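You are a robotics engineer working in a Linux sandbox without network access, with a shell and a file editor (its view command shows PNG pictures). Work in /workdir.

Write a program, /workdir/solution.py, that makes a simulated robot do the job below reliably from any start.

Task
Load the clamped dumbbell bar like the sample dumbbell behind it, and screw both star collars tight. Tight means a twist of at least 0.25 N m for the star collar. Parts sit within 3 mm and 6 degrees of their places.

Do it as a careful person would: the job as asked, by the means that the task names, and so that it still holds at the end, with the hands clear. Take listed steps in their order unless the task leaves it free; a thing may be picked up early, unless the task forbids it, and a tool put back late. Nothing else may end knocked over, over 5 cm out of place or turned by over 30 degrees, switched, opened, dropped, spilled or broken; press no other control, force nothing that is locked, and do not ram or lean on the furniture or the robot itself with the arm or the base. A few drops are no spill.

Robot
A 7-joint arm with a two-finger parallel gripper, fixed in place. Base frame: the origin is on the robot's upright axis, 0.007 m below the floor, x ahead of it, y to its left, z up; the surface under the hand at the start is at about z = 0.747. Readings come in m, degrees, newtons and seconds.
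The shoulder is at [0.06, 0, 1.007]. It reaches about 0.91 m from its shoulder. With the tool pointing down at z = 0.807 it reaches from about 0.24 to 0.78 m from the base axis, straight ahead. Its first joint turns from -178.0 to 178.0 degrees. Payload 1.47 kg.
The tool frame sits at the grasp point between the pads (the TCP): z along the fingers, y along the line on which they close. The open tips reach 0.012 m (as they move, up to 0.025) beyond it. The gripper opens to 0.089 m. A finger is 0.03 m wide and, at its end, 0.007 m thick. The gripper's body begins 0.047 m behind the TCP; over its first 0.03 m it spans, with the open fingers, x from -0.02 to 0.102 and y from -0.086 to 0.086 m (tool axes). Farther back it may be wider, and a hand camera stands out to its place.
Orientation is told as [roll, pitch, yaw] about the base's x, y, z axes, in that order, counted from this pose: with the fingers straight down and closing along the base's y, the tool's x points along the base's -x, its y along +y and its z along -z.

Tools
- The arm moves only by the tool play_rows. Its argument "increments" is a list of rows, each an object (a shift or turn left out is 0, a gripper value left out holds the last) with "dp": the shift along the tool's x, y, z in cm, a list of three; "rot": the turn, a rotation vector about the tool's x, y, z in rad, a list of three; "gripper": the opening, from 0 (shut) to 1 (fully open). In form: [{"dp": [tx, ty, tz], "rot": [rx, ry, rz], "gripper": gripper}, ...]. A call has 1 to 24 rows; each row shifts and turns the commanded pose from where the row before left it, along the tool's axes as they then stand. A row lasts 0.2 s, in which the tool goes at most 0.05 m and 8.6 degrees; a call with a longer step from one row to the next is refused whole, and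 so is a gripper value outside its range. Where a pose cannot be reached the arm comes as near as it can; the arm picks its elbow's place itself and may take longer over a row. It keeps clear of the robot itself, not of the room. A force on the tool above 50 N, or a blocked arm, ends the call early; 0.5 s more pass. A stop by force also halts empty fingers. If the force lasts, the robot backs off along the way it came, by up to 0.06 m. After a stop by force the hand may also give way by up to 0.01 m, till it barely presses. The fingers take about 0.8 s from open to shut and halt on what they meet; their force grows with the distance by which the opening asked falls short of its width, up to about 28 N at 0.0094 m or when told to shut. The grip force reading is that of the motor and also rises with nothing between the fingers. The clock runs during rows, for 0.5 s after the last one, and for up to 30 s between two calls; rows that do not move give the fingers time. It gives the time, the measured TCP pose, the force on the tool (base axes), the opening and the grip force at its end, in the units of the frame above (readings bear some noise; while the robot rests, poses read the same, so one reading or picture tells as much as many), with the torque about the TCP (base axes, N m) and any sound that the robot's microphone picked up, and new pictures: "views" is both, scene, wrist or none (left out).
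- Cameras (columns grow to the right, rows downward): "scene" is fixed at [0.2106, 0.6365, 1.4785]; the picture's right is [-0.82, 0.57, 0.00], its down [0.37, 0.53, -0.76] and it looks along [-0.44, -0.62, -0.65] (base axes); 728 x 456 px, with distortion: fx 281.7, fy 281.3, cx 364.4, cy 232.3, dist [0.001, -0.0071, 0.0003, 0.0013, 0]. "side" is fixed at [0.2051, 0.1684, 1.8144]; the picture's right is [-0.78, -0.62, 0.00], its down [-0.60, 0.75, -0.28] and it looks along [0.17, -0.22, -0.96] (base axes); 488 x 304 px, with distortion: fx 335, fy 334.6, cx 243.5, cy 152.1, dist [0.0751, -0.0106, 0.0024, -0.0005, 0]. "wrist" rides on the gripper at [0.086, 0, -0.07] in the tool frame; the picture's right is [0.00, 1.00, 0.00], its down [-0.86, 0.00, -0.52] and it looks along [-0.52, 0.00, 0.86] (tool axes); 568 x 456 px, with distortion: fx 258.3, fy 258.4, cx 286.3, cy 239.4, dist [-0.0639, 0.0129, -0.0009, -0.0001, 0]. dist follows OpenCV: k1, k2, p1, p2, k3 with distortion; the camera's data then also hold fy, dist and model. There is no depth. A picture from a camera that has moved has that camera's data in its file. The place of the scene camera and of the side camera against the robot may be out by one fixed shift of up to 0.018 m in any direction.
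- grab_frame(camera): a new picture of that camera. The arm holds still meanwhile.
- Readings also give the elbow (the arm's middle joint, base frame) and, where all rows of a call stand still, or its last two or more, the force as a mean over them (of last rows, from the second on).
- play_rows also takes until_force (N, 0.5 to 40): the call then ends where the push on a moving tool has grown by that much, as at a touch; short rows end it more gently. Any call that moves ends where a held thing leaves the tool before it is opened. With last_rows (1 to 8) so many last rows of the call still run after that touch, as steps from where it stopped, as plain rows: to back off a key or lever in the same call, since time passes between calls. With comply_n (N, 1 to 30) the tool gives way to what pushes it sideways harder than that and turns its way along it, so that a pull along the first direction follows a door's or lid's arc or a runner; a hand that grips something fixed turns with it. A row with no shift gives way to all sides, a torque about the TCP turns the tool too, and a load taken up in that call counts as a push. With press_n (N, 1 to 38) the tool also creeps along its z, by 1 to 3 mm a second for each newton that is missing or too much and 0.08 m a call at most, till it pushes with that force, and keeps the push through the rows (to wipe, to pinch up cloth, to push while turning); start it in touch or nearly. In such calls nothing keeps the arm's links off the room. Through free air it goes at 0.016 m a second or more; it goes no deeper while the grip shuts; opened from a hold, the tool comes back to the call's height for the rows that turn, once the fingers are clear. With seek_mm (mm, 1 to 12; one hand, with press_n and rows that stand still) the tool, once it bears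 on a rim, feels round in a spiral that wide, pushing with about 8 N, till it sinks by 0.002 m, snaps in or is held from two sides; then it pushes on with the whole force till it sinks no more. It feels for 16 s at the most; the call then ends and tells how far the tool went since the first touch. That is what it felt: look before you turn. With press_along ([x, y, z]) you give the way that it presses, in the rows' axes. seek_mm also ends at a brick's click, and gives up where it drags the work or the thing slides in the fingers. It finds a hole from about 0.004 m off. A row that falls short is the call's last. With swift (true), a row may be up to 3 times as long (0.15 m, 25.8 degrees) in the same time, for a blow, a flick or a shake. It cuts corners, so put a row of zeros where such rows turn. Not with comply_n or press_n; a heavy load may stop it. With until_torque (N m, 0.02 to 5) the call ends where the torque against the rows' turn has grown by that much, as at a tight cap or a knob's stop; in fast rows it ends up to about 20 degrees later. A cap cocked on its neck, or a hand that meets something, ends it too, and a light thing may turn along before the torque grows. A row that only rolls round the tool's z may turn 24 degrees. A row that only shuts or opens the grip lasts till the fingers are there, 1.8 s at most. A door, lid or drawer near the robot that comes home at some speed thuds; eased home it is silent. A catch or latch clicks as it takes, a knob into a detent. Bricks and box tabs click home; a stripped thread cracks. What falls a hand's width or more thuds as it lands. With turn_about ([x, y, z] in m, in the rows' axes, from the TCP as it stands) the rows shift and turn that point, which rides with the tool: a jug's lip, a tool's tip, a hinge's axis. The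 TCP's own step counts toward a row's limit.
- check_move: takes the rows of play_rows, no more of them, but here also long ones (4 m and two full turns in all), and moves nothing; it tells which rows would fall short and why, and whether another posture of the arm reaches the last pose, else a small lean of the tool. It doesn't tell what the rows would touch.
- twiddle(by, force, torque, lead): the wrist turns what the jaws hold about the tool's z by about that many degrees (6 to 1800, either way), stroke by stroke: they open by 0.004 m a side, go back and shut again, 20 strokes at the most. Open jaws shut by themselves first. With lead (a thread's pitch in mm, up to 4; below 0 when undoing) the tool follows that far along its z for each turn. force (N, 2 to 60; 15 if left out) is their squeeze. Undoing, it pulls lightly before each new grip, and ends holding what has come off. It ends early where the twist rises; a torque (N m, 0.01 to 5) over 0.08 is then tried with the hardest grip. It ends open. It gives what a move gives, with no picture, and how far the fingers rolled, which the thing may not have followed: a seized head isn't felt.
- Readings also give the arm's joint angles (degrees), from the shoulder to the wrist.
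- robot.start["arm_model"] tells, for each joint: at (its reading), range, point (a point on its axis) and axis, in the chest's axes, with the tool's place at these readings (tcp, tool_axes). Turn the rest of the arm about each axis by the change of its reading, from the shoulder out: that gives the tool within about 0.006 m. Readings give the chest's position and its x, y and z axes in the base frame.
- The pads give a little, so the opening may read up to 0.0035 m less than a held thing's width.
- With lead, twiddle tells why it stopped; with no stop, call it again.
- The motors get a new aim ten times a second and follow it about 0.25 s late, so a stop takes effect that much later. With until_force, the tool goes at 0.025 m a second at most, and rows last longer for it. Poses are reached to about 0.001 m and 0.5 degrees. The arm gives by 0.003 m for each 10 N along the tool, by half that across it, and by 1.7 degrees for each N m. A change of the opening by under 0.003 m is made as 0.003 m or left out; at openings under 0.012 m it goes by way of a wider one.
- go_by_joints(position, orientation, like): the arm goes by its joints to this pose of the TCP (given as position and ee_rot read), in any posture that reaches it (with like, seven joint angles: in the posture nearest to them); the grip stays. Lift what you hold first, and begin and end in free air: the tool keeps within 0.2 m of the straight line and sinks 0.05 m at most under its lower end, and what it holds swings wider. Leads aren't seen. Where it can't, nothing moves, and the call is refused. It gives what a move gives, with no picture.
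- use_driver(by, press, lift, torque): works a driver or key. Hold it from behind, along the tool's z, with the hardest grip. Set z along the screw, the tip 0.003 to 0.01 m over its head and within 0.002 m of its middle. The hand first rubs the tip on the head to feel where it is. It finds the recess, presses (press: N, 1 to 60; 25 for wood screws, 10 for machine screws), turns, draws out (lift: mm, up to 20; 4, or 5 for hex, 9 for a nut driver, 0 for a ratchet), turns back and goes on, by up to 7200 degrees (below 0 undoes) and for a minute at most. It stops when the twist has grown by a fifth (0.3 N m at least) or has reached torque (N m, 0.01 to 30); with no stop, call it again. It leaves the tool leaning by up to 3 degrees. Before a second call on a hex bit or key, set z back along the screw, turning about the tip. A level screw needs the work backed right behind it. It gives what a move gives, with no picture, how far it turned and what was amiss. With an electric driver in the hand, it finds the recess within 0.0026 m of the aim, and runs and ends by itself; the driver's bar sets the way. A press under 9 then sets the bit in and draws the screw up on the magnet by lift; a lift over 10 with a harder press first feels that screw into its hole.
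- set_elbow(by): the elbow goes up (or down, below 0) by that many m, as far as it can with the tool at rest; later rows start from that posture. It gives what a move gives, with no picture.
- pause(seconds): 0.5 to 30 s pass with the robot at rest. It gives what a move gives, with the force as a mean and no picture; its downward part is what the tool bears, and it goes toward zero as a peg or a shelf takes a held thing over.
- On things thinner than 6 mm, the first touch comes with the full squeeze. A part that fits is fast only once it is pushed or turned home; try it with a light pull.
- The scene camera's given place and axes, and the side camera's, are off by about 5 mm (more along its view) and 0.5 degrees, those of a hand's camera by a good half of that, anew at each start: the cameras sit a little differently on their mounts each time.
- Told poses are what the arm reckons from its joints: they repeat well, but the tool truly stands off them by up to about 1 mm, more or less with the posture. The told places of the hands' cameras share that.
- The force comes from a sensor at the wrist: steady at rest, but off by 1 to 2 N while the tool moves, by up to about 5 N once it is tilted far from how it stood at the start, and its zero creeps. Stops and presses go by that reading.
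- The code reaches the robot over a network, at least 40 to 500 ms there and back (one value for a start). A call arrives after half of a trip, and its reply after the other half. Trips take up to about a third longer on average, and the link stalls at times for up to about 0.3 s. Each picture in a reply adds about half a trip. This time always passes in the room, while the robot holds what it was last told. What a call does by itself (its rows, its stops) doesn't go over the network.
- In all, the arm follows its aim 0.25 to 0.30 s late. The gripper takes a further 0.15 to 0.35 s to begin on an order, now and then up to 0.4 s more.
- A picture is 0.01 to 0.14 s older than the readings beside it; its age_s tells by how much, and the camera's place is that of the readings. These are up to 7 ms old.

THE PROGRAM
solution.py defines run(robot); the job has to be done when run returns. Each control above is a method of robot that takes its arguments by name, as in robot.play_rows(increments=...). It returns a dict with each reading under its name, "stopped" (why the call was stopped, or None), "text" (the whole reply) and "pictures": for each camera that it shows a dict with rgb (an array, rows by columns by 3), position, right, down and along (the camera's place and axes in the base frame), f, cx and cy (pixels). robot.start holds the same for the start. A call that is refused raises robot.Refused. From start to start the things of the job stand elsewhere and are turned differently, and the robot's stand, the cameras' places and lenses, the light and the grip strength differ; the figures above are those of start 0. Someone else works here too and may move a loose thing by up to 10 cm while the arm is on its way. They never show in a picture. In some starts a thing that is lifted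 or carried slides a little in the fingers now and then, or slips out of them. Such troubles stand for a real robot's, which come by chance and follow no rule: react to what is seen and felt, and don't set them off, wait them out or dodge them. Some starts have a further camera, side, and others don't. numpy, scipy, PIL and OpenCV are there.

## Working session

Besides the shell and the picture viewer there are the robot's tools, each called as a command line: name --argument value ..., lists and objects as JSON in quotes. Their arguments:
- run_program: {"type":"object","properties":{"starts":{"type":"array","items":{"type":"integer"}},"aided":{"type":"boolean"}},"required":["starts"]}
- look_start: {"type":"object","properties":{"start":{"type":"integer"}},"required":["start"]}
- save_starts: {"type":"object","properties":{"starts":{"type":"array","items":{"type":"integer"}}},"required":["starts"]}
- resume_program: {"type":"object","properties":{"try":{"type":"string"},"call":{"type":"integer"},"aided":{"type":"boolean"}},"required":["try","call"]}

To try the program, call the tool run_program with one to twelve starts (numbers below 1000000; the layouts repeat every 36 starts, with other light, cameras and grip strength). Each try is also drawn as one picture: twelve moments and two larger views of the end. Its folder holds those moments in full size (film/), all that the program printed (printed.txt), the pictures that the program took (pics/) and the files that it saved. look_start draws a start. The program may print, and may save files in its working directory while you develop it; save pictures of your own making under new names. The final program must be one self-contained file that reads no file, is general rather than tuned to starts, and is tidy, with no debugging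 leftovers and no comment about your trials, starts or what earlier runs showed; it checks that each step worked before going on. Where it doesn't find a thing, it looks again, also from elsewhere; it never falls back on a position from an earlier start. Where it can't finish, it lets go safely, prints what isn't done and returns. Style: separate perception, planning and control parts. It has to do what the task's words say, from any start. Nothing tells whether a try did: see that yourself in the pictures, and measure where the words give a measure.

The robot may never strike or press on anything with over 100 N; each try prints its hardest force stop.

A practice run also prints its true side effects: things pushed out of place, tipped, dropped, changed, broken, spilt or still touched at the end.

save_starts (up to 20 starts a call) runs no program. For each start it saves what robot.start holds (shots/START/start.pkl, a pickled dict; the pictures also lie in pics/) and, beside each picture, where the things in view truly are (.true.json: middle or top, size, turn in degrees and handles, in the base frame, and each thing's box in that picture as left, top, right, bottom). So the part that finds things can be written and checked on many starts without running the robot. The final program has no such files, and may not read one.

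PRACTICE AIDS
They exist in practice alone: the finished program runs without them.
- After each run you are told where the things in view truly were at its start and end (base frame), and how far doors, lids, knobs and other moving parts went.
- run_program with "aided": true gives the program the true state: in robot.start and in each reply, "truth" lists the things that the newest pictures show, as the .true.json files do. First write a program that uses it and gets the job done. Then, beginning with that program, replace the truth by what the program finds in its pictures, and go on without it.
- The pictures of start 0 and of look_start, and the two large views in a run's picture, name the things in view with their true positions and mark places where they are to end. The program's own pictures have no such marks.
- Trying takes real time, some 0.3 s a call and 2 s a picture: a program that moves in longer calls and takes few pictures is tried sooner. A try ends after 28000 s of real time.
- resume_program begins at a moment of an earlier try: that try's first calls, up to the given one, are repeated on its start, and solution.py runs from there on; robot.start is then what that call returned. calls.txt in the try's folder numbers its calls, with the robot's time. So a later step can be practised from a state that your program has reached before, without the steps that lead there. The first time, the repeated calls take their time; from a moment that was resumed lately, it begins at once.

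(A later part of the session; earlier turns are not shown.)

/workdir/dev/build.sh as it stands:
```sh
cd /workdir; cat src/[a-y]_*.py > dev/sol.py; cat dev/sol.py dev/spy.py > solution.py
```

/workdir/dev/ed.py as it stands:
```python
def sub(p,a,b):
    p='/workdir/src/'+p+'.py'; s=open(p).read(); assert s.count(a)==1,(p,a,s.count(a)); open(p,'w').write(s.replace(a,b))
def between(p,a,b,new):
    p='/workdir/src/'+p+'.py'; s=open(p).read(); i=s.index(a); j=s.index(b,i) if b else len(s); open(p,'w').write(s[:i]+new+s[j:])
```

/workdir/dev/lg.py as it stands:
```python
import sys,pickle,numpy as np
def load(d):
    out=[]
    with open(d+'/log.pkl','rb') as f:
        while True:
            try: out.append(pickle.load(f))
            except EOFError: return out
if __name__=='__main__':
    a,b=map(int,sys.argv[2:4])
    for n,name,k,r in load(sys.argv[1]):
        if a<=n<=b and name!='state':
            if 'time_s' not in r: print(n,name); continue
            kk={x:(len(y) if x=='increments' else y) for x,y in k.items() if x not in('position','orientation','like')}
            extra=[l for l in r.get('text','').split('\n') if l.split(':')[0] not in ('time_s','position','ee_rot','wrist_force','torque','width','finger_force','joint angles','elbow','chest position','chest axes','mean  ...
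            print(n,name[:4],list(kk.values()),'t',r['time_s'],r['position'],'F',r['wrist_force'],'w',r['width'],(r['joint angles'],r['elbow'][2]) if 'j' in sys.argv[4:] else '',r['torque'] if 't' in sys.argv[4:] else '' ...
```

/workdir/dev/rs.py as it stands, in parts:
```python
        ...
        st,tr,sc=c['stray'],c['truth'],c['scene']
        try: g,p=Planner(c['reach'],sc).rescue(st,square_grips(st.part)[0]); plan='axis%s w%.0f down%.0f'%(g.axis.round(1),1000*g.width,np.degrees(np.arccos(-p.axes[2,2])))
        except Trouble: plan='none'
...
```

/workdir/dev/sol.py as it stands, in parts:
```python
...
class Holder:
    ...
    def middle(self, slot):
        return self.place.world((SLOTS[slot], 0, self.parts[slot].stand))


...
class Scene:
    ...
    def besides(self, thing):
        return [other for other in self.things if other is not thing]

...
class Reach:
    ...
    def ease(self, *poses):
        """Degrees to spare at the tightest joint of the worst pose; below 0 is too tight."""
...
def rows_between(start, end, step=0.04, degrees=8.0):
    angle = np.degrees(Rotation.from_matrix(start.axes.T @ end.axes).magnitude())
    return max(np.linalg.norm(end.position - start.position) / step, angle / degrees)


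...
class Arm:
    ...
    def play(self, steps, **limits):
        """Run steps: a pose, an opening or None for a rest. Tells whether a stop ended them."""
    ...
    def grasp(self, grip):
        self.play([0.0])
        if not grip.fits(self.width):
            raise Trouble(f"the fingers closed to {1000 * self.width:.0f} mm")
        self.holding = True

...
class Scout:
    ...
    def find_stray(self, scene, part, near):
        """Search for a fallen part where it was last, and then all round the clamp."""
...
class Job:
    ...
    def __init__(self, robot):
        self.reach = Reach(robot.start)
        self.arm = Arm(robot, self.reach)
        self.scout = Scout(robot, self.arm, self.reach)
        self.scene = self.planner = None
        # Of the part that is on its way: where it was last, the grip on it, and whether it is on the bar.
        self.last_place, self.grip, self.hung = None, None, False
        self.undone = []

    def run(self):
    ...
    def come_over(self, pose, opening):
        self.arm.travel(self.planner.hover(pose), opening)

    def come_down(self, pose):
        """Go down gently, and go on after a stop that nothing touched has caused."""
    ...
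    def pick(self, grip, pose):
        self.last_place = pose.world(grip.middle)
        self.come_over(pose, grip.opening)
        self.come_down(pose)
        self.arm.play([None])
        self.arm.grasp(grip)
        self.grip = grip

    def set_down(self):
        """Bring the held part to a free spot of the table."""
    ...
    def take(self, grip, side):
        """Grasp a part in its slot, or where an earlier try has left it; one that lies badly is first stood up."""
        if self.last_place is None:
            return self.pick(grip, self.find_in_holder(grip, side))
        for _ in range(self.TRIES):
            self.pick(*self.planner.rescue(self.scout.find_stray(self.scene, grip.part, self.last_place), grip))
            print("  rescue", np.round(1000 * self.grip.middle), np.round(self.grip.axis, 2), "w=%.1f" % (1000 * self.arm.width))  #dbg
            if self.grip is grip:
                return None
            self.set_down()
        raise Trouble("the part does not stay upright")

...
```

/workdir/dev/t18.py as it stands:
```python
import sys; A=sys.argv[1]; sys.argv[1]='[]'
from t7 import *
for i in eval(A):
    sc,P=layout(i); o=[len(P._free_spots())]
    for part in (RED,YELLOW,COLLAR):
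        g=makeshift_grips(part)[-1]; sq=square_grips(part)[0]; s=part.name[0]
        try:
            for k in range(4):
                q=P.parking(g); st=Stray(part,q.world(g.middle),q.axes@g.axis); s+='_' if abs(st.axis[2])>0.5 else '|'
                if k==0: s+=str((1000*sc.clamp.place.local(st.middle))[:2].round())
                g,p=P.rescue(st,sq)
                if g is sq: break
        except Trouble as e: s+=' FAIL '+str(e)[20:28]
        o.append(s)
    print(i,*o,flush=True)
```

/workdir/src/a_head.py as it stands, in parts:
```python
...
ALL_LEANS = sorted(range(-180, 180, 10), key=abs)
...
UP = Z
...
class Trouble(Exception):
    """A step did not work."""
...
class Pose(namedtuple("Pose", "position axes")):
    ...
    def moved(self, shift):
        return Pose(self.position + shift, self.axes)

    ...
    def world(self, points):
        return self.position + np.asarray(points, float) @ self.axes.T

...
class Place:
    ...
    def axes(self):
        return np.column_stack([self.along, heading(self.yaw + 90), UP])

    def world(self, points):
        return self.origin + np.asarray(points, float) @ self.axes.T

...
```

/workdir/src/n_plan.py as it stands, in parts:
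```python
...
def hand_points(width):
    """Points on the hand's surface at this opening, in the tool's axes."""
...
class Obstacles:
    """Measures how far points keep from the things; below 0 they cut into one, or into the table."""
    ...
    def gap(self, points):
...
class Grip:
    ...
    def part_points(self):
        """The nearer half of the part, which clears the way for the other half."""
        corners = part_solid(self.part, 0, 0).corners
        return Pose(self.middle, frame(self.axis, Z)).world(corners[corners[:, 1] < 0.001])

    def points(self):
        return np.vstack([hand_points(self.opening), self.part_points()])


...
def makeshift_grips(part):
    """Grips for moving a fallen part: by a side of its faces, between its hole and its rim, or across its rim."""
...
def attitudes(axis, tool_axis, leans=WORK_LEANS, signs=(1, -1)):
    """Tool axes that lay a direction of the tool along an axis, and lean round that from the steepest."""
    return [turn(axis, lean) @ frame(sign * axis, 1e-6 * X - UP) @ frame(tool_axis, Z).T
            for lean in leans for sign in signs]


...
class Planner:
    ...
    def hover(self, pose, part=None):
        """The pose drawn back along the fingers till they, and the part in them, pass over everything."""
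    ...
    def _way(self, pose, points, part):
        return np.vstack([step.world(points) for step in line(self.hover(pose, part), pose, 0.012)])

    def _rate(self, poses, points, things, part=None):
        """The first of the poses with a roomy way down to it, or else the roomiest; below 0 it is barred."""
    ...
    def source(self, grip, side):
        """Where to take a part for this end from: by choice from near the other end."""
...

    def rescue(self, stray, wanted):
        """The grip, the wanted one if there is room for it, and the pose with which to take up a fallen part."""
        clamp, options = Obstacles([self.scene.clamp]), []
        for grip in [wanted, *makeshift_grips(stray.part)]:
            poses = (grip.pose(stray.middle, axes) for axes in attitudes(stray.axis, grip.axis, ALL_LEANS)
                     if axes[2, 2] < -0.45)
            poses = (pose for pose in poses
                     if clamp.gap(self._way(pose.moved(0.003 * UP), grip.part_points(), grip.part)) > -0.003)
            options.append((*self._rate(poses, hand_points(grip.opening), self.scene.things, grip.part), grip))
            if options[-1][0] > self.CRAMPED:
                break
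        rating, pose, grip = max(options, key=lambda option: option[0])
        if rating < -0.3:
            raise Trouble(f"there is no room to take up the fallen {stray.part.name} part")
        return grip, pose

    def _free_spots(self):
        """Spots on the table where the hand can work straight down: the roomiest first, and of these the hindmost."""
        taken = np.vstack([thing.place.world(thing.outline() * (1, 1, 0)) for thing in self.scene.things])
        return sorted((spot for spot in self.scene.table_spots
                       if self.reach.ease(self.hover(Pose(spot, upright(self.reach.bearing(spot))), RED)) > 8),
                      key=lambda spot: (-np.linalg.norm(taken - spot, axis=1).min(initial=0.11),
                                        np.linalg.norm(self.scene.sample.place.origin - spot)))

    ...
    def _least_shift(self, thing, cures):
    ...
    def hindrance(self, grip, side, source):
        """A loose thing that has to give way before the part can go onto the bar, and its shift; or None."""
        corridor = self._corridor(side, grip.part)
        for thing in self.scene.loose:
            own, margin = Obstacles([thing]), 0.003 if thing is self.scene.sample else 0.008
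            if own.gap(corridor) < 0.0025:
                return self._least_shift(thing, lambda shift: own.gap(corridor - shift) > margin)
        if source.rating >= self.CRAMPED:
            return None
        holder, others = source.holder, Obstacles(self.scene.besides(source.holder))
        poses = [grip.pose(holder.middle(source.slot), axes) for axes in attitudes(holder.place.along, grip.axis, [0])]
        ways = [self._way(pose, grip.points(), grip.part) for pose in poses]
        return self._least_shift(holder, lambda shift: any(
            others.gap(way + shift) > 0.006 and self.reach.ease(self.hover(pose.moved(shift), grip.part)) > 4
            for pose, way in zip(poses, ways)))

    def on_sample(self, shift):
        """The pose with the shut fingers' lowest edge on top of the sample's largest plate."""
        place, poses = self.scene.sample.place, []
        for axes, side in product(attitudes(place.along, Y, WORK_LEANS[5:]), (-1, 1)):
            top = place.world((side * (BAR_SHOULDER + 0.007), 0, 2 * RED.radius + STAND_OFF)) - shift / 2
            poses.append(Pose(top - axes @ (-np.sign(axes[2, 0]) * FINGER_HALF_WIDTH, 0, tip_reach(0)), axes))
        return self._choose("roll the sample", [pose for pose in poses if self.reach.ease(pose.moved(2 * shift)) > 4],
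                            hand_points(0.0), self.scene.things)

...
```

```bash
cd /workdir && dev/py - <<'E'
from ed import *
between('n_plan','        if source.rating >= self.CRAMPED:','    def on_sample','''        holder, others = source.holder, Obstacles(self.scene.besides(source.holder))
        poses = [grip.pose(holder.middle(source.slot), axes) for axes in attitudes(holder.place.along, grip.axis, [0])]
        ways = [self._way(pose, grip.points(), grip.part) for pose in poses]

        def is_free(shift):
            return any(others.gap(way + shift) > 0.006 and self.reach.ease(self.hover(pose.moved(shift), grip.part)) > 4
                       for pose, way in zip(poses, ways))

        return None if source.rating >= self.CRAMPED or is_free(0) else self._least_shift(holder, is_free)

''')
between('n_plan','    def rescue','    def _free_spots','''    def rescue(self, stray, wanted, misses):
        """The grip, the wanted one if it can be, and the pose for taking up a fallen part; unlike those that missed."""
        clamp, options = Obstacles([self.scene.clamp]), []
        for grip in [wanted, *makeshift_grips(stray.part)]:
            poses = (grip.pose(stray.middle, axes) for axes in attitudes(stray.axis, grip.axis, ALL_LEANS)
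                     if axes[2, 2] < -0.45)
            poses = (pose for pose in poses if all(rows_between(miss, pose, 0.01, 35) > 1 for miss in misses)
                     and clamp.gap(self._way(pose.moved(0.003 * UP), grip.part_points(), grip.part)) > -0.003)
            options.append((*self._rate(poses, hand_points(grip.opening), self.scene.things, grip.part), grip))
            if options[-1][0] > self.CRAMPED:
                break
        rating, pose, grip = max(options, key=lambda option: option[0])
        if rating < -0.3:
            raise Trouble(f"there is no room to take up the fallen {stray.part.name} part")
        return grip, pose

''')
sub('r_job','''        self.undone = []
''','''        self.misses, self.undone = [], []
''')
sub('r_job','''        self.last_place = pose.world(grip.middle)
        self.come_over(pose, grip.opening)
        self.come_down(pose)
        self.arm.play([None])
        self.arm.grasp(grip)
        self.grip = grip
''','''        self.last_place = pose.world(grip.middle)
        self.misses.append(pose)
        self.come_over(pose, grip.opening)
        self.come_down(pose)
        self.arm.play([None])
        self.arm.grasp(grip)
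        self.grip, self.misses = grip, []
''')
sub('r_job','''            self.pick(*self.planner.rescue(self.scout.find_stray(self.scene, grip.part, self.last_place), grip))
''','''            stray = self.scout.find_stray(self.scene, grip.part, self.last_place)
            self.pick(*self.planner.rescue(stray, grip, self.misses))
''')
E
sed -i 's/square_grips(st.part)\[0\]);/square_grips(st.part)[0],[]);/' dev/rs.py; sed -i 's/P.rescue(st,sq)/P.rescue(st,sq,[])/' dev/t18.py
sh dev/build.sh; (dev/py dev/t7.py 'range(36)' > tmp/t7a.txt 2>&1 & dev/py dev/t7.py 'range(36)' rbc > tmp/t7b.txt 2>&1; wait); grep -E "SHIFT|\(|!" tmp/t7a.txt; echo; grep -E "SHIFT|\(|!" tmp/t7b.txt; grep -h "^load" runs/0[12][0-9]_*/dbg.txt | cut -d' ' -f3- | sort | uniq -c
```

```text
6 | SHIFT Sample0 18 h24 SHIFT Holder2 22 h5 C0 in -30..4@0 | C0 in -2..32@2
10 | SHIFT Holder2 10 h10(0.3) C0 in -20..16@0 | C0 out -2..42@2
11 | y12(0.4) C0 in -36..24@0 | C0 in -23..37@0
12 | C0 in -22..22@0 | SHIFT Sample0 18 h18 C0 in -24..26@0
17 | SHIFT Holder1 20 h10(0.3) C0 in -14..30@0 | SHIFT Holder2 24 h0 C0 in -26..20@0
19 | b0(0.4) C0 in -20..40@0 | C0 out -23..37@0
20 | C0 in -19..41@0 | SHIFT Holder1 12 h0 C0 in -34..26@0
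21 | y12(0.4) C0 in -10..30@0 | C0 in -28..12@0
24 | y12(0.4) C0 in -14..30@0 | C0 in -22..28@0
27 | y12(0.4) C0 in -14..28@0 | C0 in -30..12@0
31 | C0 in -21..39@0 | C0(0.3) out -23..37@0
32 | SHIFT Holder1 10 h0 C0 in -24..24@0 | C0 in -18..30@0

1 | b0(0.4) C0 in -20..26@0 | C0 in -40..20@0
2 | b0(0.4) C0 in -24..30@0 | b0(0.4) C0 in -24..28@0
3 | b0(0.4) C0 in -28..10@0 | C0 out 4..44@8
6 | SHIFT Sample0 18 h24 SHIFT Holder2 22 h10 C0(0.2) in -28..4@0 | C0(0.2) in -2..30@2
10 | SHIFT Holder2 10 h10(0.3) C0 in -20..16@0 | C0(0.2) out -2..42@2
13 | C0 in -22..28@0 | b0(0.4) C0 in -24..28@0
14 | C0 in -24..26@0 | b0(0.4) C0 in -18..28@0
15 | C0 in -41..19@0 | b0(0.4) C0 in -17..43@0
17 | SHIFT Holder1 20 h10(0.3) b0(0.4) C0(0.2) in -14..28@0 | SHIFT Holder2 24 h10 C0 in 2..20@2
18 | b0(0.4) C0 in -32..24@0 | C0 in -16..36@0
20 | C0(0.2) in -18..42@0 | SHIFT Holder2 10 h10 SHIFT Holder1 12 h0 C0 in -36..24@0
21 | C0 in -10..28@0 | b0(0.4) C0 in -28..12@0
23 | C0 in -19..41@0 | b0(0.4) C0 in -37..23@0
25 | b0(0.4) C0 out -12..40@0 | C0 in -22..32@0
28 | C0 in -26..14@0 | b0(0.4)/12/12 C0 out 4..44@8
31 | C0 in -21..39@0 | b0(0.4) SHIFT Holder1 6 h10 C0 out -23..37@0
32 | b0(0.4) SHIFT Holder1 10 h0 C0 in -24..24@0 | C0 in -18..28@0
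34 | C0 in -24..24@0 | b0(0.4) C0 in -20..26@0
      7 None
     73 ['red', 'red', 'blue', 'blue', 'yellow']
      5 ['red', 'red', 'blue', 'blue']
```

```bash
cd /workdir && sh dev/build.sh
```

```text
(no output)
```

run_program --starts '[132,133,134,135,136,137,138,139,140,141,142,143]' --aided true

```text
start 132: the program ran to its end; ended at 1354 s after 527 calls; force stops 0; side effects: none; picture: runs/030_start132/film.png
truly, at the start (base frame, m): red weight plate middle [0.206, 0.511, 0.793], turned 34.0 degrees; red weight plate middle [0.132, 0.62, 0.793], turned 34.0 degrees; blue weight plate middle [0.256, 0.438, 0.783], turned 34.0 degrees; blue weight plate middle [0.156, 0.584, 0.783], turned 34.0 degrees; yellow weight plate middle [0.231, 0.475, 0.775], turned 34.0 degrees; red weight plate middle [0.415, 0.325, 0.793], turned 46.0 degrees; red weight plate middle [0.509, 0.233, 0.793], turned 46.0 degrees; blue weight plate middle [0.383, 0.356, 0.783], turned 46.0 degrees; blue weight plate middle [0.478, 0.264, 0.783], turned 46.0 degrees; yellow weight plate middle [0.541, 0.202, 0.775], turned 46.0 degrees; star collar middle [0.181, 0.547, 0.774], turned -55.0 degrees; star collar middle [0.446, 0.294, 0.774], turned -43.0 degrees; slotted plate holder middle [0.194, 0.529, 0.751], turned -56.0 degrees
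truly, at the end (base frame, m): red weight plate middle [0.435, 0.443, 0.832], turned -136.0 degrees; red weight plate middle [0.443, 0.435, 0.832], turned -136.0 degrees; blue weight plate middle [0.45, 0.427, 0.832], turned -136.0 degrees; blue weight plate middle [0.456, 0.421, 0.832], turned -136.0 degrees; yellow weight plate middle [0.304, 0.58, 0.832], turned 44.0 degrees; red weight plate middle [0.331, 0.552, 0.832], turned 44.0 degrees; red weight plate middle [0.323, 0.56, 0.832], turned 44.0 degrees; blue weight plate middle [0.316, 0.567, 0.832], turned 44.0 degrees; blue weight plate middle [0.31, 0.573, 0.832], turned 44.0 degrees; yellow weight plate middle [0.462, 0.415, 0.832], turned 44.0 degrees; star collar middle [0.471, 0.405, 0.833], turned -136.0 degrees; star collar middle [0.295, 0.589, 0.833], turned -136.0 degrees; slotted plate holder middle [0.194, 0.529, 0.751], turned -56.0 degrees; sample dumbbell middle [0.58, 0.533, 0.785], turned -44.0 degrees; sample sign middle [0.626, 0.714, 0.819], turned -41.0 degrees; slotted plate holder middle [0.462, 0.279, 0.751], turned -44.0 degrees
Both ends are loaded like the sample and both collars are tight.

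start 133: the program ran to its end; ended at 1332 s after 526 calls; force stops 0; side effects: none; picture: runs/030_start133/film.png
truly, at the start (base frame, m): red weight plate middle [0.084, 0.489, 0.802], turned 49.0 degrees; red weight plate middle [-0.016, 0.575, 0.802], turned 49.0 degrees; blue weight plate middle [0.151, 0.432, 0.791], turned 49.0 degrees; blue weight plate middle [0.017, 0.547, 0.791], turned 49.0 degrees; yellow weight plate middle [0.117, 0.461, 0.784], turned 49.0 degrees; red weight plate middle [0.308, 0.383, 0.802], turned 59.0 degrees; red weight plate middle [0.421, 0.315, 0.802], turned 59.0 degrees; blue weight plate middle [0.27, 0.406, 0.791], turned 59.0 degrees; blue weight plate middle [0.383, 0.338, 0.791], turned 59.0 degrees; yellow weight plate middle [0.459, 0.292, 0.784], turned 59.0 degrees; star collar middle [0.051, 0.518, 0.783], turned -40.0 degrees; star collar middle [0.346, 0.36, 0.783], turned -30.0 degrees; slotted plate holder middle [0.067, 0.504, 0.759], turned -41.0 degrees
truly, at the end (base frame, m): red weight plate middle [0.384, 0.47, 0.841], turned -134.0 degrees; red weight plate middle [0.392, 0.462, 0.841], turned -134.0 degrees; blue weight plate middle [0.399, 0.455, 0.841], turned -134.0 degrees; blue weight plate middle [0.406, 0.449, 0.841], turned -134.0 degrees; yellow weight plate middle [0.411, 0.443, 0.841], turned -134.0 degrees; red weight plate middle [0.276, 0.576, 0.841], turned 46.0 degrees; red weight plate middle [0.268, 0.583, 0.841], turned 46.0 degrees; blue weight plate middle [0.255, 0.597, 0.841], turned 46.0 degrees; blue weight plate middle [0.261, 0.59, 0.841], turned 46.0 degrees; yellow weight plate middle [0.249, 0.603, 0.841], turned 46.0 degrees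; star collar middle [0.421, 0.434, 0.842], turned -134.0 degrees; star collar middle [0.24, 0.612, 0.842], turned -135.0 degrees; slotted plate holder middle [0.067, 0.504, 0.759], turned -41.0 degrees; sample dumbbell middle [0.468, 0.629, 0.794], turned -50.0 degrees; slotted plate holder middle [0.364, 0.349, 0.759], turned -31.0 degrees; sample sign middle [0.589, 0.723, 0.828], turned -44.0 degrees
Both ends are loaded like the sample and both collars are tight.

start 134: the program ran to its end; ended at 1510 s after 564 calls; force stops 0; side effects: none; picture: runs/030_start134/film.png
truly, at the start (base frame, m): red weight plate middle [0.329, 0.451, 0.804], turned 23.0 degrees; red weight plate middle [0.276, 0.572, 0.804], turned 23.0 degrees; blue weight plate middle [0.364, 0.37, 0.793], turned 23.0 degrees; blue weight plate middle [0.294, 0.532, 0.793], turned 23.0 degrees; yellow weight plate middle [0.346, 0.411, 0.785], turned 23.0 degrees; red weight plate middle [0.564, 0.17, 0.804], turned 44.0 degrees; red weight plate middle [0.655, 0.075, 0.804], turned 44.0 degrees; blue weight plate middle [0.533, 0.202, 0.793], turned 44.0 degrees; blue weight plate middle [0.625, 0.107, 0.793], turned 44.0 degrees; yellow weight plate middle [0.686, 0.044, 0.785], turned 44.0 degrees; star collar middle [0.311, 0.491, 0.784], turned -66.0 degrees; star collar middle [0.594, 0.139, 0.784], turned -44.0 degrees; slotted plate holder middle [0.609, 0.123, 0.761], turned -46.0 degrees
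truly, at the end (base frame, m): red weight plate middle [0.56, 0.307, 0.842], turned -144.0 degrees; red weight plate middle [0.566, 0.298, 0.842], turned -144.0 degrees; blue weight plate middle [0.572, 0.29, 0.842], turned -144.0 degrees; blue weight plate middle [0.577, 0.283, 0.842], turned -144.0 degrees; yellow weight plate middle [0.582, 0.276, 0.842], turned -144.0 degrees; red weight plate middle [0.471, 0.429, 0.842], turned -144.0 degrees; red weight plate middle [0.464, 0.438, 0.842], turned -144.0 degrees; blue weight plate middle [0.458, 0.446, 0.842], turned 36.0 degrees; blue weight plate middle [0.453, 0.453, 0.842], turned -144.0 degrees; yellow weight plate middle [0.448, 0.46, 0.842], turned -144.0 degrees; star collar middle [0.59, 0.265, 0.843], turned 36.0 degrees; star collar middle [0.441, 0.471, 0.843], turned -144.0 degrees; slotted plate holder middle [0.32, 0.471, 0.761], turned -67.0 degrees; sample dumbbell middle [0.688, 0.358, 0.795], turned -62.0 degrees; sample sign middle [0.748, 0.616, 0.829], turned -46.0 degrees
Both ends are loaded like the sample and both collars are tight.

start 135: the program ran to its end; ended at 1916 s after 795 calls; force stops 0; side effects: none; picture: runs/030_start135/film.png
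truly, at the start (base frame, m): red weight plate middle [0.384, 0.333, 0.805], turned 28.0 degrees; red weight plate middle [0.322, 0.449, 0.805], turned 28.0 degrees; blue weight plate middle [0.426, 0.255, 0.794], turned 28.0 degrees; blue weight plate middle [0.343, 0.41, 0.794], turned 28.0 degrees; yellow weight plate middle [0.405, 0.294, 0.786], turned 28.0 degrees; red weight plate middle [0.607, 0.097, 0.805], turned 18.0 degrees; red weight plate middle [0.648, -0.029, 0.805], turned 18.0 degrees; blue weight plate middle [0.593, 0.138, 0.794], turned 18.0 degrees; blue weight plate middle [0.634, 0.013, 0.794], turned 18.0 degrees; yellow weight plate middle [0.662, -0.07, 0.786], turned 18.0 degrees; star collar middle [0.363, 0.371, 0.785], turned -61.0 degrees; star collar middle [0.62, 0.055, 0.785], turned -70.0 degrees
truly, at the end (base frame, m): red weight plate middle [0.645, 0.245, 0.843], turned 31.0 degrees; red weight plate middle [0.651, 0.236, 0.843], turned -149.0 degrees; blue weight plate middle [0.656, 0.227, 0.843], turned 31.0 degrees; blue weight plate middle [0.661, 0.22, 0.843], turned -149.0 degrees; yellow weight plate middle [0.548, 0.408, 0.843], turned -149.0 degrees; red weight plate middle [0.568, 0.375, 0.843], turned 31.0 degrees; red weight plate middle [0.562, 0.384, 0.843], turned 31.0 degrees; blue weight plate middle [0.557, 0.393, 0.843], turned 31.0 degrees; blue weight plate middle [0.552, 0.401, 0.843], turned 31.0 degrees; yellow weight plate middle [0.665, 0.212, 0.843], turned -149.0 degrees; star collar middle [0.672, 0.201, 0.844], turned 31.0 degrees; star collar middle [0.541, 0.419, 0.844], turned -149.0 degrees; slotted plate holder middle [0.374, 0.352, 0.762], turned -62.0 degrees; sample dumbbell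 middle [0.784, 0.306, 0.796], turned -63.0 degrees; sample sign middle [0.957, 0.411, 0.83], turned -59.0 degrees
Trouble in putting on a collar part: the part does not go onto the bar.
  !! call 270 t 586.1 stopped in row 7: the held thing left the tool; the commanded pose is now the measured one {}
Trouble in putting on a collar part: the part has slipped out of the fingers.
Trouble in putting on a collar part: the fingers closed to 0 mm.
Both ends are loaded like the sample and both collars are tight.

start 136: the program ran to its end; ended at 1426 s after 607 calls; force stops 0; side effects: none; picture: runs/030_start136/film.png
truly, at the start (base frame, m): red weight plate middle [0.269, 0.581, 0.794], turned 24.0 degrees; red weight plate middle [0.216, 0.702, 0.794], turned 24.0 degrees; blue weight plate middle [0.305, 0.501, 0.783], turned 24.0 degrees; blue weight plate middle [0.234, 0.662, 0.783], turned 24.0 degrees; yellow weight plate middle [0.287, 0.541, 0.775], turned 24.0 degrees; red weight plate middle [0.39, 0.386, 0.794], turned 37.0 degrees; red weight plate middle [0.469, 0.28, 0.794], turned 37.0 degrees; blue weight plate middle [0.364, 0.421, 0.783], turned 37.0 degrees; blue weight plate middle [0.442, 0.316, 0.783], turned 37.0 degrees; yellow weight plate middle [0.495, 0.245, 0.775], turned 37.0 degrees; star collar middle [0.252, 0.622, 0.774], turned -66.0 degrees; star collar middle [0.416, 0.351, 0.774], turned -52.0 degrees; slotted plate holder middle [0.429, 0.333, 0.751], turned -53.0 degrees
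truly, at the end (base frame, m): red weight plate middle [0.518, 0.456, 0.832], turned -144.0 degrees; red weight plate middle [0.524, 0.447, 0.832], turned 36.0 degrees; blue weight plate middle [0.53, 0.439, 0.832], turned -144.0 degrees; blue weight plate middle [0.535, 0.432, 0.832], turned -144.0 degrees; yellow weight plate middle [0.54, 0.425, 0.832], turned -144.0 degrees; red weight plate middle [0.429, 0.578, 0.832], turned 36.0 degrees; red weight plate middle [0.423, 0.587, 0.832], turned 36.0 degrees; blue weight plate middle [0.412, 0.603, 0.832], turned 36.0 degrees; blue weight plate middle [0.417, 0.595, 0.832], turned 36.0 degrees; yellow weight plate middle [0.407, 0.609, 0.832], turned 36.0 degrees; star collar middle [0.548, 0.414, 0.833], turned 36.0 degrees; star collar middle [0.399, 0.62, 0.833], turned 36.0 degrees; slotted plate holder middle [0.429, 0.333, 0.751], turned -53.0 degrees; sample dumbbell middle [0.598, 0.644, 0.785], turned -70.0 degrees; sample sign middle [0.773, 0.694, 0.819], turned -53.0 degrees; slotted plate holder middle [0.261, 0.601, 0.751], turned -66.0 degrees
Both ends are loaded like the sample and both collars are tight.

start 137: the program ran to its end; ended at 1250 s after 537 calls; force stops 0; side effects: none; picture: runs/030_start137/film.png
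truly, at the start (base frame, m): red weight plate middle [0.362, 0.42, 0.803], turned 40.0 degrees; red weight plate middle [0.277, 0.52, 0.803], turned 40.0 degrees; blue weight plate middle [0.419, 0.353, 0.792], turned 40.0 degrees; blue weight plate middle [0.305, 0.487, 0.792], turned 40.0 degrees; yellow weight plate middle [0.391, 0.386, 0.784], turned 40.0 degrees; red weight plate middle [0.542, 0.1, 0.803], turned 31.0 degrees; red weight plate middle [0.61, -0.013, 0.803], turned 31.0 degrees; blue weight plate middle [0.52, 0.138, 0.792], turned 31.0 degrees; blue weight plate middle [0.587, 0.025, 0.792], turned 31.0 degrees; yellow weight plate middle [0.632, -0.051, 0.784], turned 31.0 degrees; star collar middle [0.334, 0.453, 0.784], turned -49.0 degrees; star collar middle [0.565, 0.062, 0.784], turned -58.0 degrees; slotted plate holder middle [0.348, 0.436, 0.76], turned -50.0 degrees
truly, at the end (base frame, m): red weight plate middle [0.594, 0.231, 0.842], turned 31.0 degrees; red weight plate middle [0.6, 0.222, 0.842], turned -149.0 degrees; blue weight plate middle [0.605, 0.213, 0.842], turned 31.0 degrees; blue weight plate middle [0.61, 0.206, 0.842], turned 31.0 degrees; yellow weight plate middle [0.614, 0.198, 0.842], turned 31.0 degrees; red weight plate middle [0.516, 0.361, 0.842], turned 31.0 degrees; red weight plate middle [0.511, 0.37, 0.842], turned -149.0 degrees; blue weight plate middle [0.505, 0.379, 0.842], turned 31.0 degrees; blue weight plate middle [0.501, 0.386, 0.842], turned -149.0 degrees; yellow weight plate middle [0.497, 0.394, 0.842], turned -149.0 degrees; star collar middle [0.621, 0.187, 0.843], turned 31.0 degrees; star collar middle [0.49, 0.405, 0.843], turned -149.0 degrees; slotted plate holder middle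 [0.576, 0.043, 0.76], turned -59.0 degrees; sample dumbbell middle [0.635, 0.428, 0.795], turned -37.0 degrees; sample sign middle [0.827, 0.492, 0.828], turned -57.0 degrees; slotted plate holder middle [0.348, 0.436, 0.76], turned -50.0 degrees
  !! call 116 t 250.7 stopped in row 7: the held thing left the tool; the commanded pose is now the measured one {}
Trouble in putting on a blue part: the part has slipped out of the fingers.
Both ends are loaded like the sample and both collars are tight.

start 138: the program ran to its end; ended at 1279 s after 537 calls; force stops 0; side effects: none; picture: runs/030_start138/film.png
truly, at the start (base frame, m): red weight plate middle [0.239, 0.524, 0.795], turned 13.0 degrees; red weight plate middle [0.21, 0.653, 0.795], turned 13.0 degrees; blue weight plate middle [0.258, 0.438, 0.784], turned 13.0 degrees; blue weight plate middle [0.219, 0.61, 0.784], turned 13.0 degrees; yellow weight plate middle [0.248, 0.481, 0.776], turned 13.0 degrees; red weight plate middle [0.551, 0.246, 0.795], turned 10.0 degrees; red weight plate middle [0.574, 0.116, 0.795], turned 10.0 degrees; blue weight plate middle [0.543, 0.289, 0.784], turned 10.0 degrees; blue weight plate middle [0.566, 0.159, 0.784], turned 10.0 degrees; yellow weight plate middle [0.581, 0.073, 0.776], turned 10.0 degrees; star collar middle [0.229, 0.567, 0.776], turned -77.0 degrees; star collar middle [0.558, 0.203, 0.776], turned -79.0 degrees; slotted plate holder middle [0.562, 0.181, 0.752], turned -80.0 degrees
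truly, at the end (base frame, m): red weight plate middle [0.511, 0.38, 0.834], turned -142.0 degrees; red weight plate middle [0.518, 0.371, 0.834], turned -142.0 degrees; blue weight plate middle [0.524, 0.363, 0.834], turned -142.0 degrees; blue weight plate middle [0.529, 0.356, 0.834], turned -142.0 degrees; yellow weight plate middle [0.535, 0.349, 0.834], turned -142.0 degrees; red weight plate middle [0.419, 0.499, 0.834], turned 38.0 degrees; red weight plate middle [0.412, 0.508, 0.834], turned 38.0 degrees; blue weight plate middle [0.406, 0.516, 0.834], turned 38.0 degrees; blue weight plate middle [0.4, 0.523, 0.834], turned 38.0 degrees; yellow weight plate middle [0.395, 0.53, 0.834], turned 38.0 degrees; star collar middle [0.542, 0.339, 0.835], turned 38.0 degrees; star collar middle [0.387, 0.54, 0.835], turned -142.0 degrees; slotted plate holder middle [0.234, 0.546, 0.752], turned -77.0 degrees; sample dumbbell middle [0.552, 0.545, 0.787], turned -54.0 degrees; sample sign middle [0.694, 0.654, 0.821], turned -54.0 degrees
Both ends are loaded like the sample and both collars are tight.

start 139: the program ran to its end; ended at 386 s after 177 calls; force stops 0; side effects: none; picture: runs/030_start139/film.png
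truly, at the start (base frame, m): red weight plate middle [0.125, 0.519, 0.798], turned 37.0 degrees; red weight plate middle [0.045, 0.625, 0.798], turned 37.0 degrees; blue weight plate middle [0.178, 0.449, 0.787], turned 37.0 degrees; blue weight plate middle [0.072, 0.589, 0.787], turned 37.0 degrees; yellow weight plate middle [0.151, 0.484, 0.779], turned 37.0 degrees; red weight plate middle [0.275, 0.357, 0.798], turned 49.0 degrees; red weight plate middle [0.375, 0.271, 0.798], turned 49.0 degrees; blue weight plate middle [0.242, 0.386, 0.787], turned 49.0 degrees; blue weight plate middle [0.342, 0.299, 0.787], turned 49.0 degrees; yellow weight plate middle [0.408, 0.242, 0.779], turned 49.0 degrees; star collar middle [0.098, 0.554, 0.779], turned -52.0 degrees; star collar middle [0.309, 0.328, 0.779], turned -39.0 degrees; slotted plate holder middle [0.111, 0.537, 0.755], turned -53.0 degrees
truly, at the end (base frame, m): red weight plate middle [0.378, 0.431, 0.837], turned -133.0 degrees; red weight plate middle [0.045, 0.625, 0.798], turned 37.0 degrees; blue weight plate middle [0.178, 0.449, 0.787], turned 37.0 degrees; blue weight plate middle [0.072, 0.589, 0.787], turned 37.0 degrees; yellow weight plate middle [0.151, 0.484, 0.779], turned 37.0 degrees; red weight plate middle [0.446, 0.367, 0.788], turned -26.0 degrees; red weight plate middle [0.375, 0.271, 0.798], turned 49.0 degrees; blue weight plate middle [0.242, 0.386, 0.787], turned 49.0 degrees; blue weight plate middle [0.342, 0.299, 0.788], turned 49.0 degrees; yellow weight plate middle [0.408, 0.242, 0.779], turned 49.0 degrees; star collar middle [0.098, 0.554, 0.779], turned -53.0 degrees; star collar middle [0.309, 0.328, 0.779], turned 138.0 degrees; slotted plate holder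 middle [0.325, 0.314, 0.755], turned -41.0 degrees; sample dumbbell middle [0.446, 0.576, 0.79], turned -66.0 degrees; sample sign middle [0.606, 0.683, 0.823], turned -46.0 degrees; slotted plate holder middle [0.111, 0.537, 0.755], turned -53.0 degrees
  !! call 73 t 167.9 stopped in row 16: the held thing left the tool; the commanded pose is now the measured one {}
Trouble in putting on a red part: the part has slipped out of the fingers.
Trouble in putting on a red part: the plate stops 65 mm short of its place.
Trouble in putting on a red part: the plate stops 64 mm short of its place.
Trouble in putting on a red part: the plate stops 65 mm short of its place.
Trouble in putting on a red part: the plate stops 65 mm short of its place.
Trouble in putting on a red part: the plate stops 64 mm short of its place.
Not done: the job stopped at putting on a red part, so the bar is not yet like the sample with both collars tight.

start 140: the program ran to its end; ended at 1342 s after 699 calls; force stops 0; side effects: db right on the floor; picture: runs/030_start140/film.png
truly, at the start (base frame, m): red weight plate middle [0.213, 0.506, 0.798], turned 28.0 degrees; red weight plate middle [0.151, 0.623, 0.798], turned 28.0 degrees; blue weight plate middle [0.254, 0.428, 0.787], turned 28.0 degrees; blue weight plate middle [0.172, 0.584, 0.787], turned 28.0 degrees; yellow weight plate middle [0.233, 0.467, 0.779], turned 28.0 degrees; red weight plate middle [0.36, 0.28, 0.798], turned 56.0 degrees; red weight plate middle [0.469, 0.206, 0.798], turned 56.0 degrees; blue weight plate middle [0.323, 0.305, 0.787], turned 56.0 degrees; blue weight plate middle [0.433, 0.231, 0.787], turned 56.0 degrees; yellow weight plate middle [0.506, 0.182, 0.779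], turned 56.0 degrees; star collar middle [0.192, 0.545, 0.778], turned -62.0 degrees; star collar middle [0.396, 0.256, 0.778], turned -32.0 degrees; slotted plate holder middle [0.202, 0.526, 0.755], turned -62.0 degrees
truly, at the end (base frame, m): red weight plate middle [0.437, 0.457, 0.836], turned -127.0 degrees; red weight plate middle [0.446, 0.45, 0.836], turned -127.0 degrees; blue weight plate middle [0.461, 0.439, 0.836], turned -127.0 degrees; blue weight plate middle [0.454, 0.444, 0.836], turned -127.0 degrees; yellow weight plate middle [0.468, 0.434, 0.836], turned -127.0 degrees; red weight plate middle [0.315, 0.547, 0.836], turned 53.0 degrees; red weight plate middle [0.307, 0.554, 0.836], turned -127.0 degrees; blue weight plate middle [0.299, 0.559, 0.836], turned 53.0 degrees; blue weight plate middle [0.292, 0.565, 0.836], turned -127.0 degrees; yellow weight plate middle [0.478, 1.035, 0.006], turned -78.0 degrees; star collar middle [0.492, 0.416, 0.837], turned -127.0 degrees; star collar middle [0.396, 0.256, 0.778], turned -37.0 degrees; slotted plate holder middle [0.415, 0.243, 0.755], turned -34.0 degrees; slotted plate holder middle [0.197, 0.516, 0.755], turned -63.0 degrees
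  !! call 353 t 776.5 stopped in row 24: the held thing left the tool; the commanded pose is now the measured one {}
Trouble in putting on a yellow part: the part has slipped out of the fingers.
  !! call 354 t 777.8 None {'heard': 'thud'}
  !! call 355 t 779.2 None {'heard': 'thud'}
Trouble in putting on a yellow part: the fallen yellow part is not to be seen.
Trouble in putting on a yellow part: the fallen yellow part is not to be seen.
Trouble in putting on a yellow part: the fallen yellow part is not to be seen.
Trouble in putting on a yellow part: the fallen yellow part is not to be seen.
Trouble in putting on a yellow part: the fallen yellow part is not to be seen.
Trouble in putting on a yellow part: no yellow part is left in the holders.
Trouble in putting on a yellow part: no yellow part is left in the holders.
Trouble in putting on a yellow part: no yellow part is left in the holders.
Trouble in putting on a yellow part: no yellow part is left in the holders.
Trouble in putting on a yellow part: no yellow part is left in the holders.
Trouble in putting on a yellow part: no yellow part is left in the holders.
Not done: a fallen yellow part has not been taken up; the job stopped at putting on a yellow part, so the bar is not yet like the sample with both collars tight.

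start 141: the program ran to its end; ended at 1344 s after 574 calls; force stops 0; side effects: none; picture: runs/030_start141/film.png
truly, at the start (base frame, m): red weight plate middle [0.205, 0.472, 0.8], turned 74.0 degrees; red weight plate middle [0.078, 0.508, 0.8], turned 74.0 degrees; blue weight plate middle [0.289, 0.448, 0.789], turned 74.0 degrees; blue weight plate middle [0.12, 0.496, 0.789], turned 74.0 degrees; yellow weight plate middle [0.247, 0.46, 0.782], turned 74.0 degrees; red weight plate middle [0.606, 0.333, 0.8], turned 13.0 degrees; red weight plate middle [0.636, 0.205, 0.8], turned 13.0 degrees; blue weight plate middle [0.595, 0.376, 0.789], turned 13.0 degrees; blue weight plate middle [0.626, 0.247, 0.789], turned 13.0 degrees; yellow weight plate middle [0.646, 0.162, 0.782], turned 13.0 degrees; star collar middle [0.163, 0.484, 0.781], turned -15.0 degrees; star collar middle [0.616, 0.29, 0.781], turned -75.0 degrees
truly, at the end (base frame, m): red weight plate middle [0.491, 0.398, 0.839], turned 47.0 degrees; red weight plate middle [0.499, 0.391, 0.839], turned 47.0 degrees; blue weight plate middle [0.506, 0.384, 0.839], turned 47.0 degrees; blue weight plate middle [0.513, 0.378, 0.839], turned 47.0 degrees; yellow weight plate middle [0.519, 0.372, 0.839], turned 47.0 degrees; red weight plate middle [0.38, 0.501, 0.839], turned 47.0 degrees; red weight plate middle [0.372, 0.509, 0.839], turned 47.0 degrees; blue weight plate middle [0.365, 0.516, 0.839], turned 47.0 degrees; blue weight plate middle [0.359, 0.522, 0.839], turned 47.0 degrees; yellow weight plate middle [0.352, 0.528, 0.839], turned 47.0 degrees; star collar middle [0.529, 0.363, 0.84], turned 47.0 degrees; star collar middle [0.343, 0.537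, 0.84], turned -133.0 degrees; slotted plate holder middle [0.184, 0.478, 0.757], turned -16.0 degrees; sample dumbbell middle [0.546, 0.629, 0.792], turned -50.0 degrees; sample sign middle [0.677, 0.709, 0.826], turned -43.0 degrees
Both ends are loaded like the sample and both collars are tight.

start 142: the program ran to its end; ended at 1317 s after 564 calls; force stops 0; side effects: none; picture: runs/030_start142/film.png
truly, at the start (base frame, m): red weight plate middle [0.17, 0.504, 0.793], turned 39.0 degrees; red weight plate middle [0.086, 0.606, 0.793], turned 39.0 degrees; blue weight plate middle [0.225, 0.435, 0.782], turned 39.0 degrees; blue weight plate middle [0.114, 0.572, 0.782], turned 39.0 degrees; yellow weight plate middle [0.197, 0.469, 0.774], turned 39.0 degrees; red weight plate middle [0.353, 0.305, 0.793], turned 67.0 degrees; red weight plate middle [0.475, 0.254, 0.793], turned 67.0 degrees; blue weight plate middle [0.313, 0.322, 0.782], turned 67.0 degrees; blue weight plate middle [0.435, 0.271, 0.782], turned 67.0 degrees; yellow weight plate middle [0.516, 0.237, 0.774], turned 67.0 degrees; star collar middle [0.142, 0.538, 0.773], turned -50.0 degrees; star collar middle [0.394, 0.288, 0.773], turned -21.0 degrees; slotted plate holder middle [0.156, 0.521, 0.75], turned -51.0 degrees
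truly, at the end (base frame, m): red weight plate middle [0.417, 0.463, 0.831], turned -124.0 degrees; red weight plate middle [0.427, 0.457, 0.831], turned -124.0 degrees; blue weight plate middle [0.435, 0.452, 0.831], turned -124.0 degrees; blue weight plate middle [0.442, 0.447, 0.831], turned -124.0 degrees; yellow weight plate middle [0.449, 0.442, 0.831], turned -124.0 degrees; red weight plate middle [0.292, 0.547, 0.831], turned 56.0 degrees; red weight plate middle [0.283, 0.554, 0.831], turned -124.0 degrees; blue weight plate middle [0.267, 0.564, 0.831], turned 56.0 degrees; blue weight plate middle [0.274, 0.559, 0.831], turned -124.0 degrees; yellow weight plate middle [0.26, 0.569, 0.831], turned -124.0 degrees; star collar middle [0.46, 0.435, 0.832], turned 56.0 degrees; star collar middle [0.249, 0.576, 0.832], turned -124.0 degrees; slotted plate holder middle [0.414, 0.28, 0.75], turned -23.0 degrees; sample dumbbell middle [0.415, 0.646, 0.784], turned -31.0 degrees; sample sign middle [0.613, 0.702, 0.818], turned -21.0 degrees; slotted plate holder middle [0.156, 0.521, 0.75], turned -51.0 degrees
Both ends are loaded like the sample and both collars are tight.

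start 143: the program ran to its end; ended at 1672 s after 697 calls; force stops 0; side effects: none; picture: runs/030_start143/film.png
truly, at the start (base frame, m): red weight plate middle [0.15, 0.501, 0.791], turned 39.0 degrees; red weight plate middle [0.068, 0.604, 0.791], turned 39.0 degrees; blue weight plate middle [0.205, 0.432, 0.78], turned 39.0 degrees; blue weight plate middle [0.095, 0.57, 0.78], turned 39.0 degrees; yellow weight plate middle [0.178, 0.466, 0.772], turned 39.0 degrees; red weight plate middle [0.393, 0.248, 0.791], turned 46.0 degrees; red weight plate middle [0.488, 0.156, 0.791], turned 46.0 degrees; blue weight plate middle [0.362, 0.279, 0.78], turned 46.0 degrees; blue weight plate middle [0.456, 0.187, 0.78], turned 46.0 degrees; yellow weight plate middle [0.519, 0.125, 0.772], turned 46.0 degrees; star collar middle [0.123, 0.535, 0.772], turned -51.0 degrees; star collar middle [0.425, 0.217, 0.772], turned -43.0 degrees; slotted plate holder middle [0.44, 0.202, 0.748], turned -44.0 degrees
truly, at the end (base frame, m): red weight plate middle [0.423, 0.402, 0.83], turned 49.0 degrees; red weight plate middle [0.431, 0.395, 0.83], turned -131.0 degrees; blue weight plate middle [0.439, 0.389, 0.83], turned -131.0 degrees; blue weight plate middle [0.446, 0.383, 0.83], turned -131.0 degrees; yellow weight plate middle [0.452, 0.377, 0.83], turned -131.0 degrees; red weight plate middle [0.308, 0.5, 0.83], turned 49.0 degrees; red weight plate middle [0.3, 0.508, 0.83], turned -131.0 degrees; blue weight plate middle [0.292, 0.514, 0.83], turned 49.0 degrees; blue weight plate middle [0.285, 0.52, 0.83], turned 49.0 degrees; yellow weight plate middle [0.279, 0.526, 0.83], turned -131.0 degrees; star collar middle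 [0.462, 0.369, 0.831], turned 49.0 degrees; star collar middle [0.269, 0.534, 0.831], turned 49.0 degrees; slotted plate holder middle [0.44, 0.202, 0.748], turned -44.0 degrees; sample dumbbell middle [0.477, 0.589, 0.783], turned -53.0 degrees; sample sign middle [0.624, 0.682, 0.816], turned -44.0 degrees; slotted plate holder middle [0.137, 0.518, 0.748], turned -51.0 degrees
  !! call 46 t 85.7 stopped in row 12: the held thing left the tool; the commanded pose is now the measured one {'heard': 'thud'}
Trouble in putting on a red part: the part has slipped out of the fingers.
  !! call 77 t 154.9 stopped in row 6: the held thing left the tool; the commanded pose is now the measured one {}
Trouble in putting on a red part: the part has slipped out of the fingers.
  !! call 111 t 240.3 stopped in row 10: the held thing left the tool; the commanded pose is now the measured one {'heard': 'thud'}
Trouble in putting on a red part: the part has slipped out of the fingers.
  !! call 178 t 410.5 stopped in row 7: the held thing left the tool; the commanded pose is now the measured one {'heard': 'thud'}
Trouble in putting on a red part: the part has slipped out of the fingers.
Both ends are loaded like the sample and both collars are tight.
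```

```bash
cd /workdir && sed -n 9,30p runs/030_start139/dbg.txt | cut -c1-150; dev/py dev/lg.py runs/030_start139 69 78 | cut -c1-200; echo; grep -n -B6 -A3 "call 353" runs/030_start140/dbg.txt | cut -c1-150; dev/py dev/lg.py runs/030_start140 349 356 | cut -c1-200
```

```text
== t=51 call 29 putting on a red part (-1,)
  confirm 0.97 [0.  0.4 0. ] -0.0
  took w=10.8 [-0.12 -0.2  -4.62]
  reached 87.6 of 88.0 [-1.   0.  51.5] [ 0.1  0.1 -4.8]
  short -0.2
== t=132 call 58 putting on a red part (-1,)
  confirm 0.96 [-0.3 -0.   0. ] 0.1
  took w=10.8 [-0.1  -0.18 -4.68]
  !! call 73 t 167.9 stopped in row 16: the held thing left the tool; the commanded pose is now the measured one {}
Trouble in putting on a red part: the part has slipped out of the fingers.
== t=173 call 76 putting on a red part (-1,)
  again Sample 0.98 [ 0.1 -0.6  0. ] -0.0
  again Holder 0.95 [-0.2 -0.2  0. ] 0.0
  again Holder 0.95 [0.2 0.1 0. ] -0.0
  short 64.9
Trouble in putting on a red part: the plate stops 65 mm short of its place.
== t=209 call 93 putting on a red part (-1,)
  again Sample 0.98 [-0.   0.1  0. ] -0.1
  again Holder 0.97 [-0.1 -0.2  0. ] 0.0
  again Holder 0.96 [-0.3 -0.3  0. ] -0.0
  short 63.9
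Trouble in putting on a red part: the plate stops 64 mm short of its place.
69 play [23, 6] t 160.7 [0.4363, 0.3755, 0.8824] F [-0.2, 0.2, -4.8] w 0.0108   
70 play [3] t 162.3 [0.4364, 0.3756, 0.8828] F [-0.2, 0.0, -4.9] w 0.0108   
71 grab_frame
72 play [2] t 164.2 [0.4324, 0.3763, 0.8966] F [-0.1, 0.1, -5.0] w 0.0108   
73 play [24, 7.9] t 167.9 [0.4219, 0.386, 0.8973] F [0.2, 0.2, 0.1] w 0.0   ['stopped in row 16: the held thing left the tool; the commanded pose is now the measured one']
74 play [1] t 169.8 [0.4218, 0.3864, 0.8975] F [0.1, 0.1, 0.1] w 0.006   
75 play [5] t 171.8 [0.4221, 0.3856, 0.9275] F [-0.1, 0.0, -0.3] w 0.006   
76 play [1, 12] t 172.9 [0.4221, 0.3856, 0.9274] F [0.0, -0.1, -0.1] w 0.006   
77 play [10] t 176.8 [0.4283, 0.5675, 1.0] F [-0.3, -0.2, -0.1] w 0.0888   
78 grab_frame

80-  took w=8.7 [-0.35 -0.5  -2.43]
81-  reached 118.9 of 119.0 [-0.5  0.  42.8] [-0.3  0.2 -3.2]
82-  short -0.6
83-== t=752 call 343 putting on a yellow part (1,)
84-  confirm 0.80 [ 0.  -0.1  0. ] -0.0
85-  took w=8.0 [-0.08 -0.58 -1.16]
86:  !! call 353 t 776.5 stopped in row 24: the held thing left the tool; the commanded pose is now the measured one {}
87-Trouble in putting on a yellow part: the part has slipped out of the fingers.
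88-  !! call 354 t 777.8 None {'heard': 'thud'}
89-  !! call 355 t 779.2 None {'heard': 'thud'}
349 play [22, 6] t 765.8 [0.5049, 0.1814, 0.8219] F [0.1, -0.4, -0.3] w 0.0175   
350 play [1] t 766.6 [0.5051, 0.1815, 0.8224] F [0.0, -0.5, -0.3] w 0.0175   
351 play [1] t 767.8 [0.5056, 0.1816, 0.8227] F [0.5, -0.3, 0.2] w 0.008   
352 play [13] t 771.0 [0.5052, 0.1812, 0.9737] F [0.0, -0.6, -1.5] w 0.008   
353 play [24] t 776.5 [0.2526, 0.5939, 0.973] F [0.1, -0.2, -0.5] w 0.0   ['stopped in row 24: the held thing left the tool; the commanded pose is now the measured one']
354 play [1] t 777.8 [0.2529, 0.5937, 0.973] F [0.1, -0.3, -0.3] w 0.0061   ['heard: thud']
355 play [4] t 779.2 [0.2529, 0.5937, 0.973] F [0.0, -0.3, -0.2] w 0.0061   ['heard: thud']
356 play [1, 12] t 780.0 [0.2529, 0.5937, 0.973] F [0.1, -0.3, -0.3] w 0.0061   
```

```bash
cd /workdir && sed -n '/call 2[01][0-9] putting on a collar/,/putting on a red/p' runs/030_start135/dbg.txt | grep -v -E "spot|again" | cut -c1-130 | head -60; echo; sed -n 9,70p runs/030_start143/dbg.txt | grep -v -E "spot|again" | cut -c1-130
```

```text
== t=49 call 31 putting on a red part (-1,)
  confirm 0.97 [0.1 0.4 0. ] -0.2
  took w=10.9 [-0.3  -0.13 -4.77]
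  !! call 46 t 85.7 stopped in row 12: the held thing left the tool; the commanded pose is now the measured one {'heard': 'thud'}
Trouble in putting on a red part: the part has slipped out of the fingers.
== t=90 call 49 putting on a red part (-1,)
  stray red 0.82 0.92 [523.6 320.  739.6] [-0.03 -0.03 -1.  ]
  rescue [-15. -27.  22.] [-0.79 -0.    0.62] w=35.2
  !! call 77 t 154.9 stopped in row 6: the held thing left the tool; the commanded pose is now the measured one {}
Trouble in putting on a red part: the part has slipped out of the fingers.
== t=160 call 80 putting on a red part (-1,)
  stray red 0.83 0.89 [519.9 308.9 739.7] [-0.06 -0.01 -1.  ]
  rescue [-15. -27.  22.] [-0.79 -0.    0.62] w=34.8
  !! call 111 t 240.3 stopped in row 10: the held thing left the tool; the commanded pose is now the measured one {'heard': 'thud'
Trouble in putting on a red part: the part has slipped out of the fingers.
== t=244 call 114 putting on a red part (-1,)
  stray red 0.84 0.93 [602.5 219.6 739.6] [-0.05  0.   -1.  ]
  rescue [-15.  27.  22.] [-0.79 -0.    0.62] w=34.8
  set down [ 0.9  2.1 -0.3] [ 0.3  0.4 -1.7]
  stray red 0.40 0.32 [600.  321.5 783.3] [-0.22 -0.97  0.01]
  rescue [ 0.  0. 45.] [0. 1. 0.] w=10.9
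  took w=10.9 [-0.45 -0.05 -4.83]
  !! call 178 t 410.5 stopped in row 7: the held thing left the tool; the commanded pose is now the measured one {'heard': 'thud'}
Trouble in putting on a red part: the part has slipped out of the fingers.
== t=414 call 181 putting on a red part (-1,)
  stray red 0.42 0.32 [509.6 325.5 783.6] [ 0.3  -0.95  0.  ]
  rescue [ 0.  0. 45.] [0. 1. 0.] w=10.9
  took w=10.9 [-0.41  0.09 -4.74]
  reached 88.0 of 88.0 [-0.3  0.  45.2] [ 0.4  0.  -5.5]
  short 0.0
== t=515 call 222 putting on a red part (-1,)
  confirm 0.88 [0.2 0.6 0. ] -0.1
  took w=10.9 [-0.28  0.11 -5.04]
  reached 98.3 of 99.0 [-0.3  0.  45.8] [ 0.1  0.3 -5.2]
  short -0.1
```

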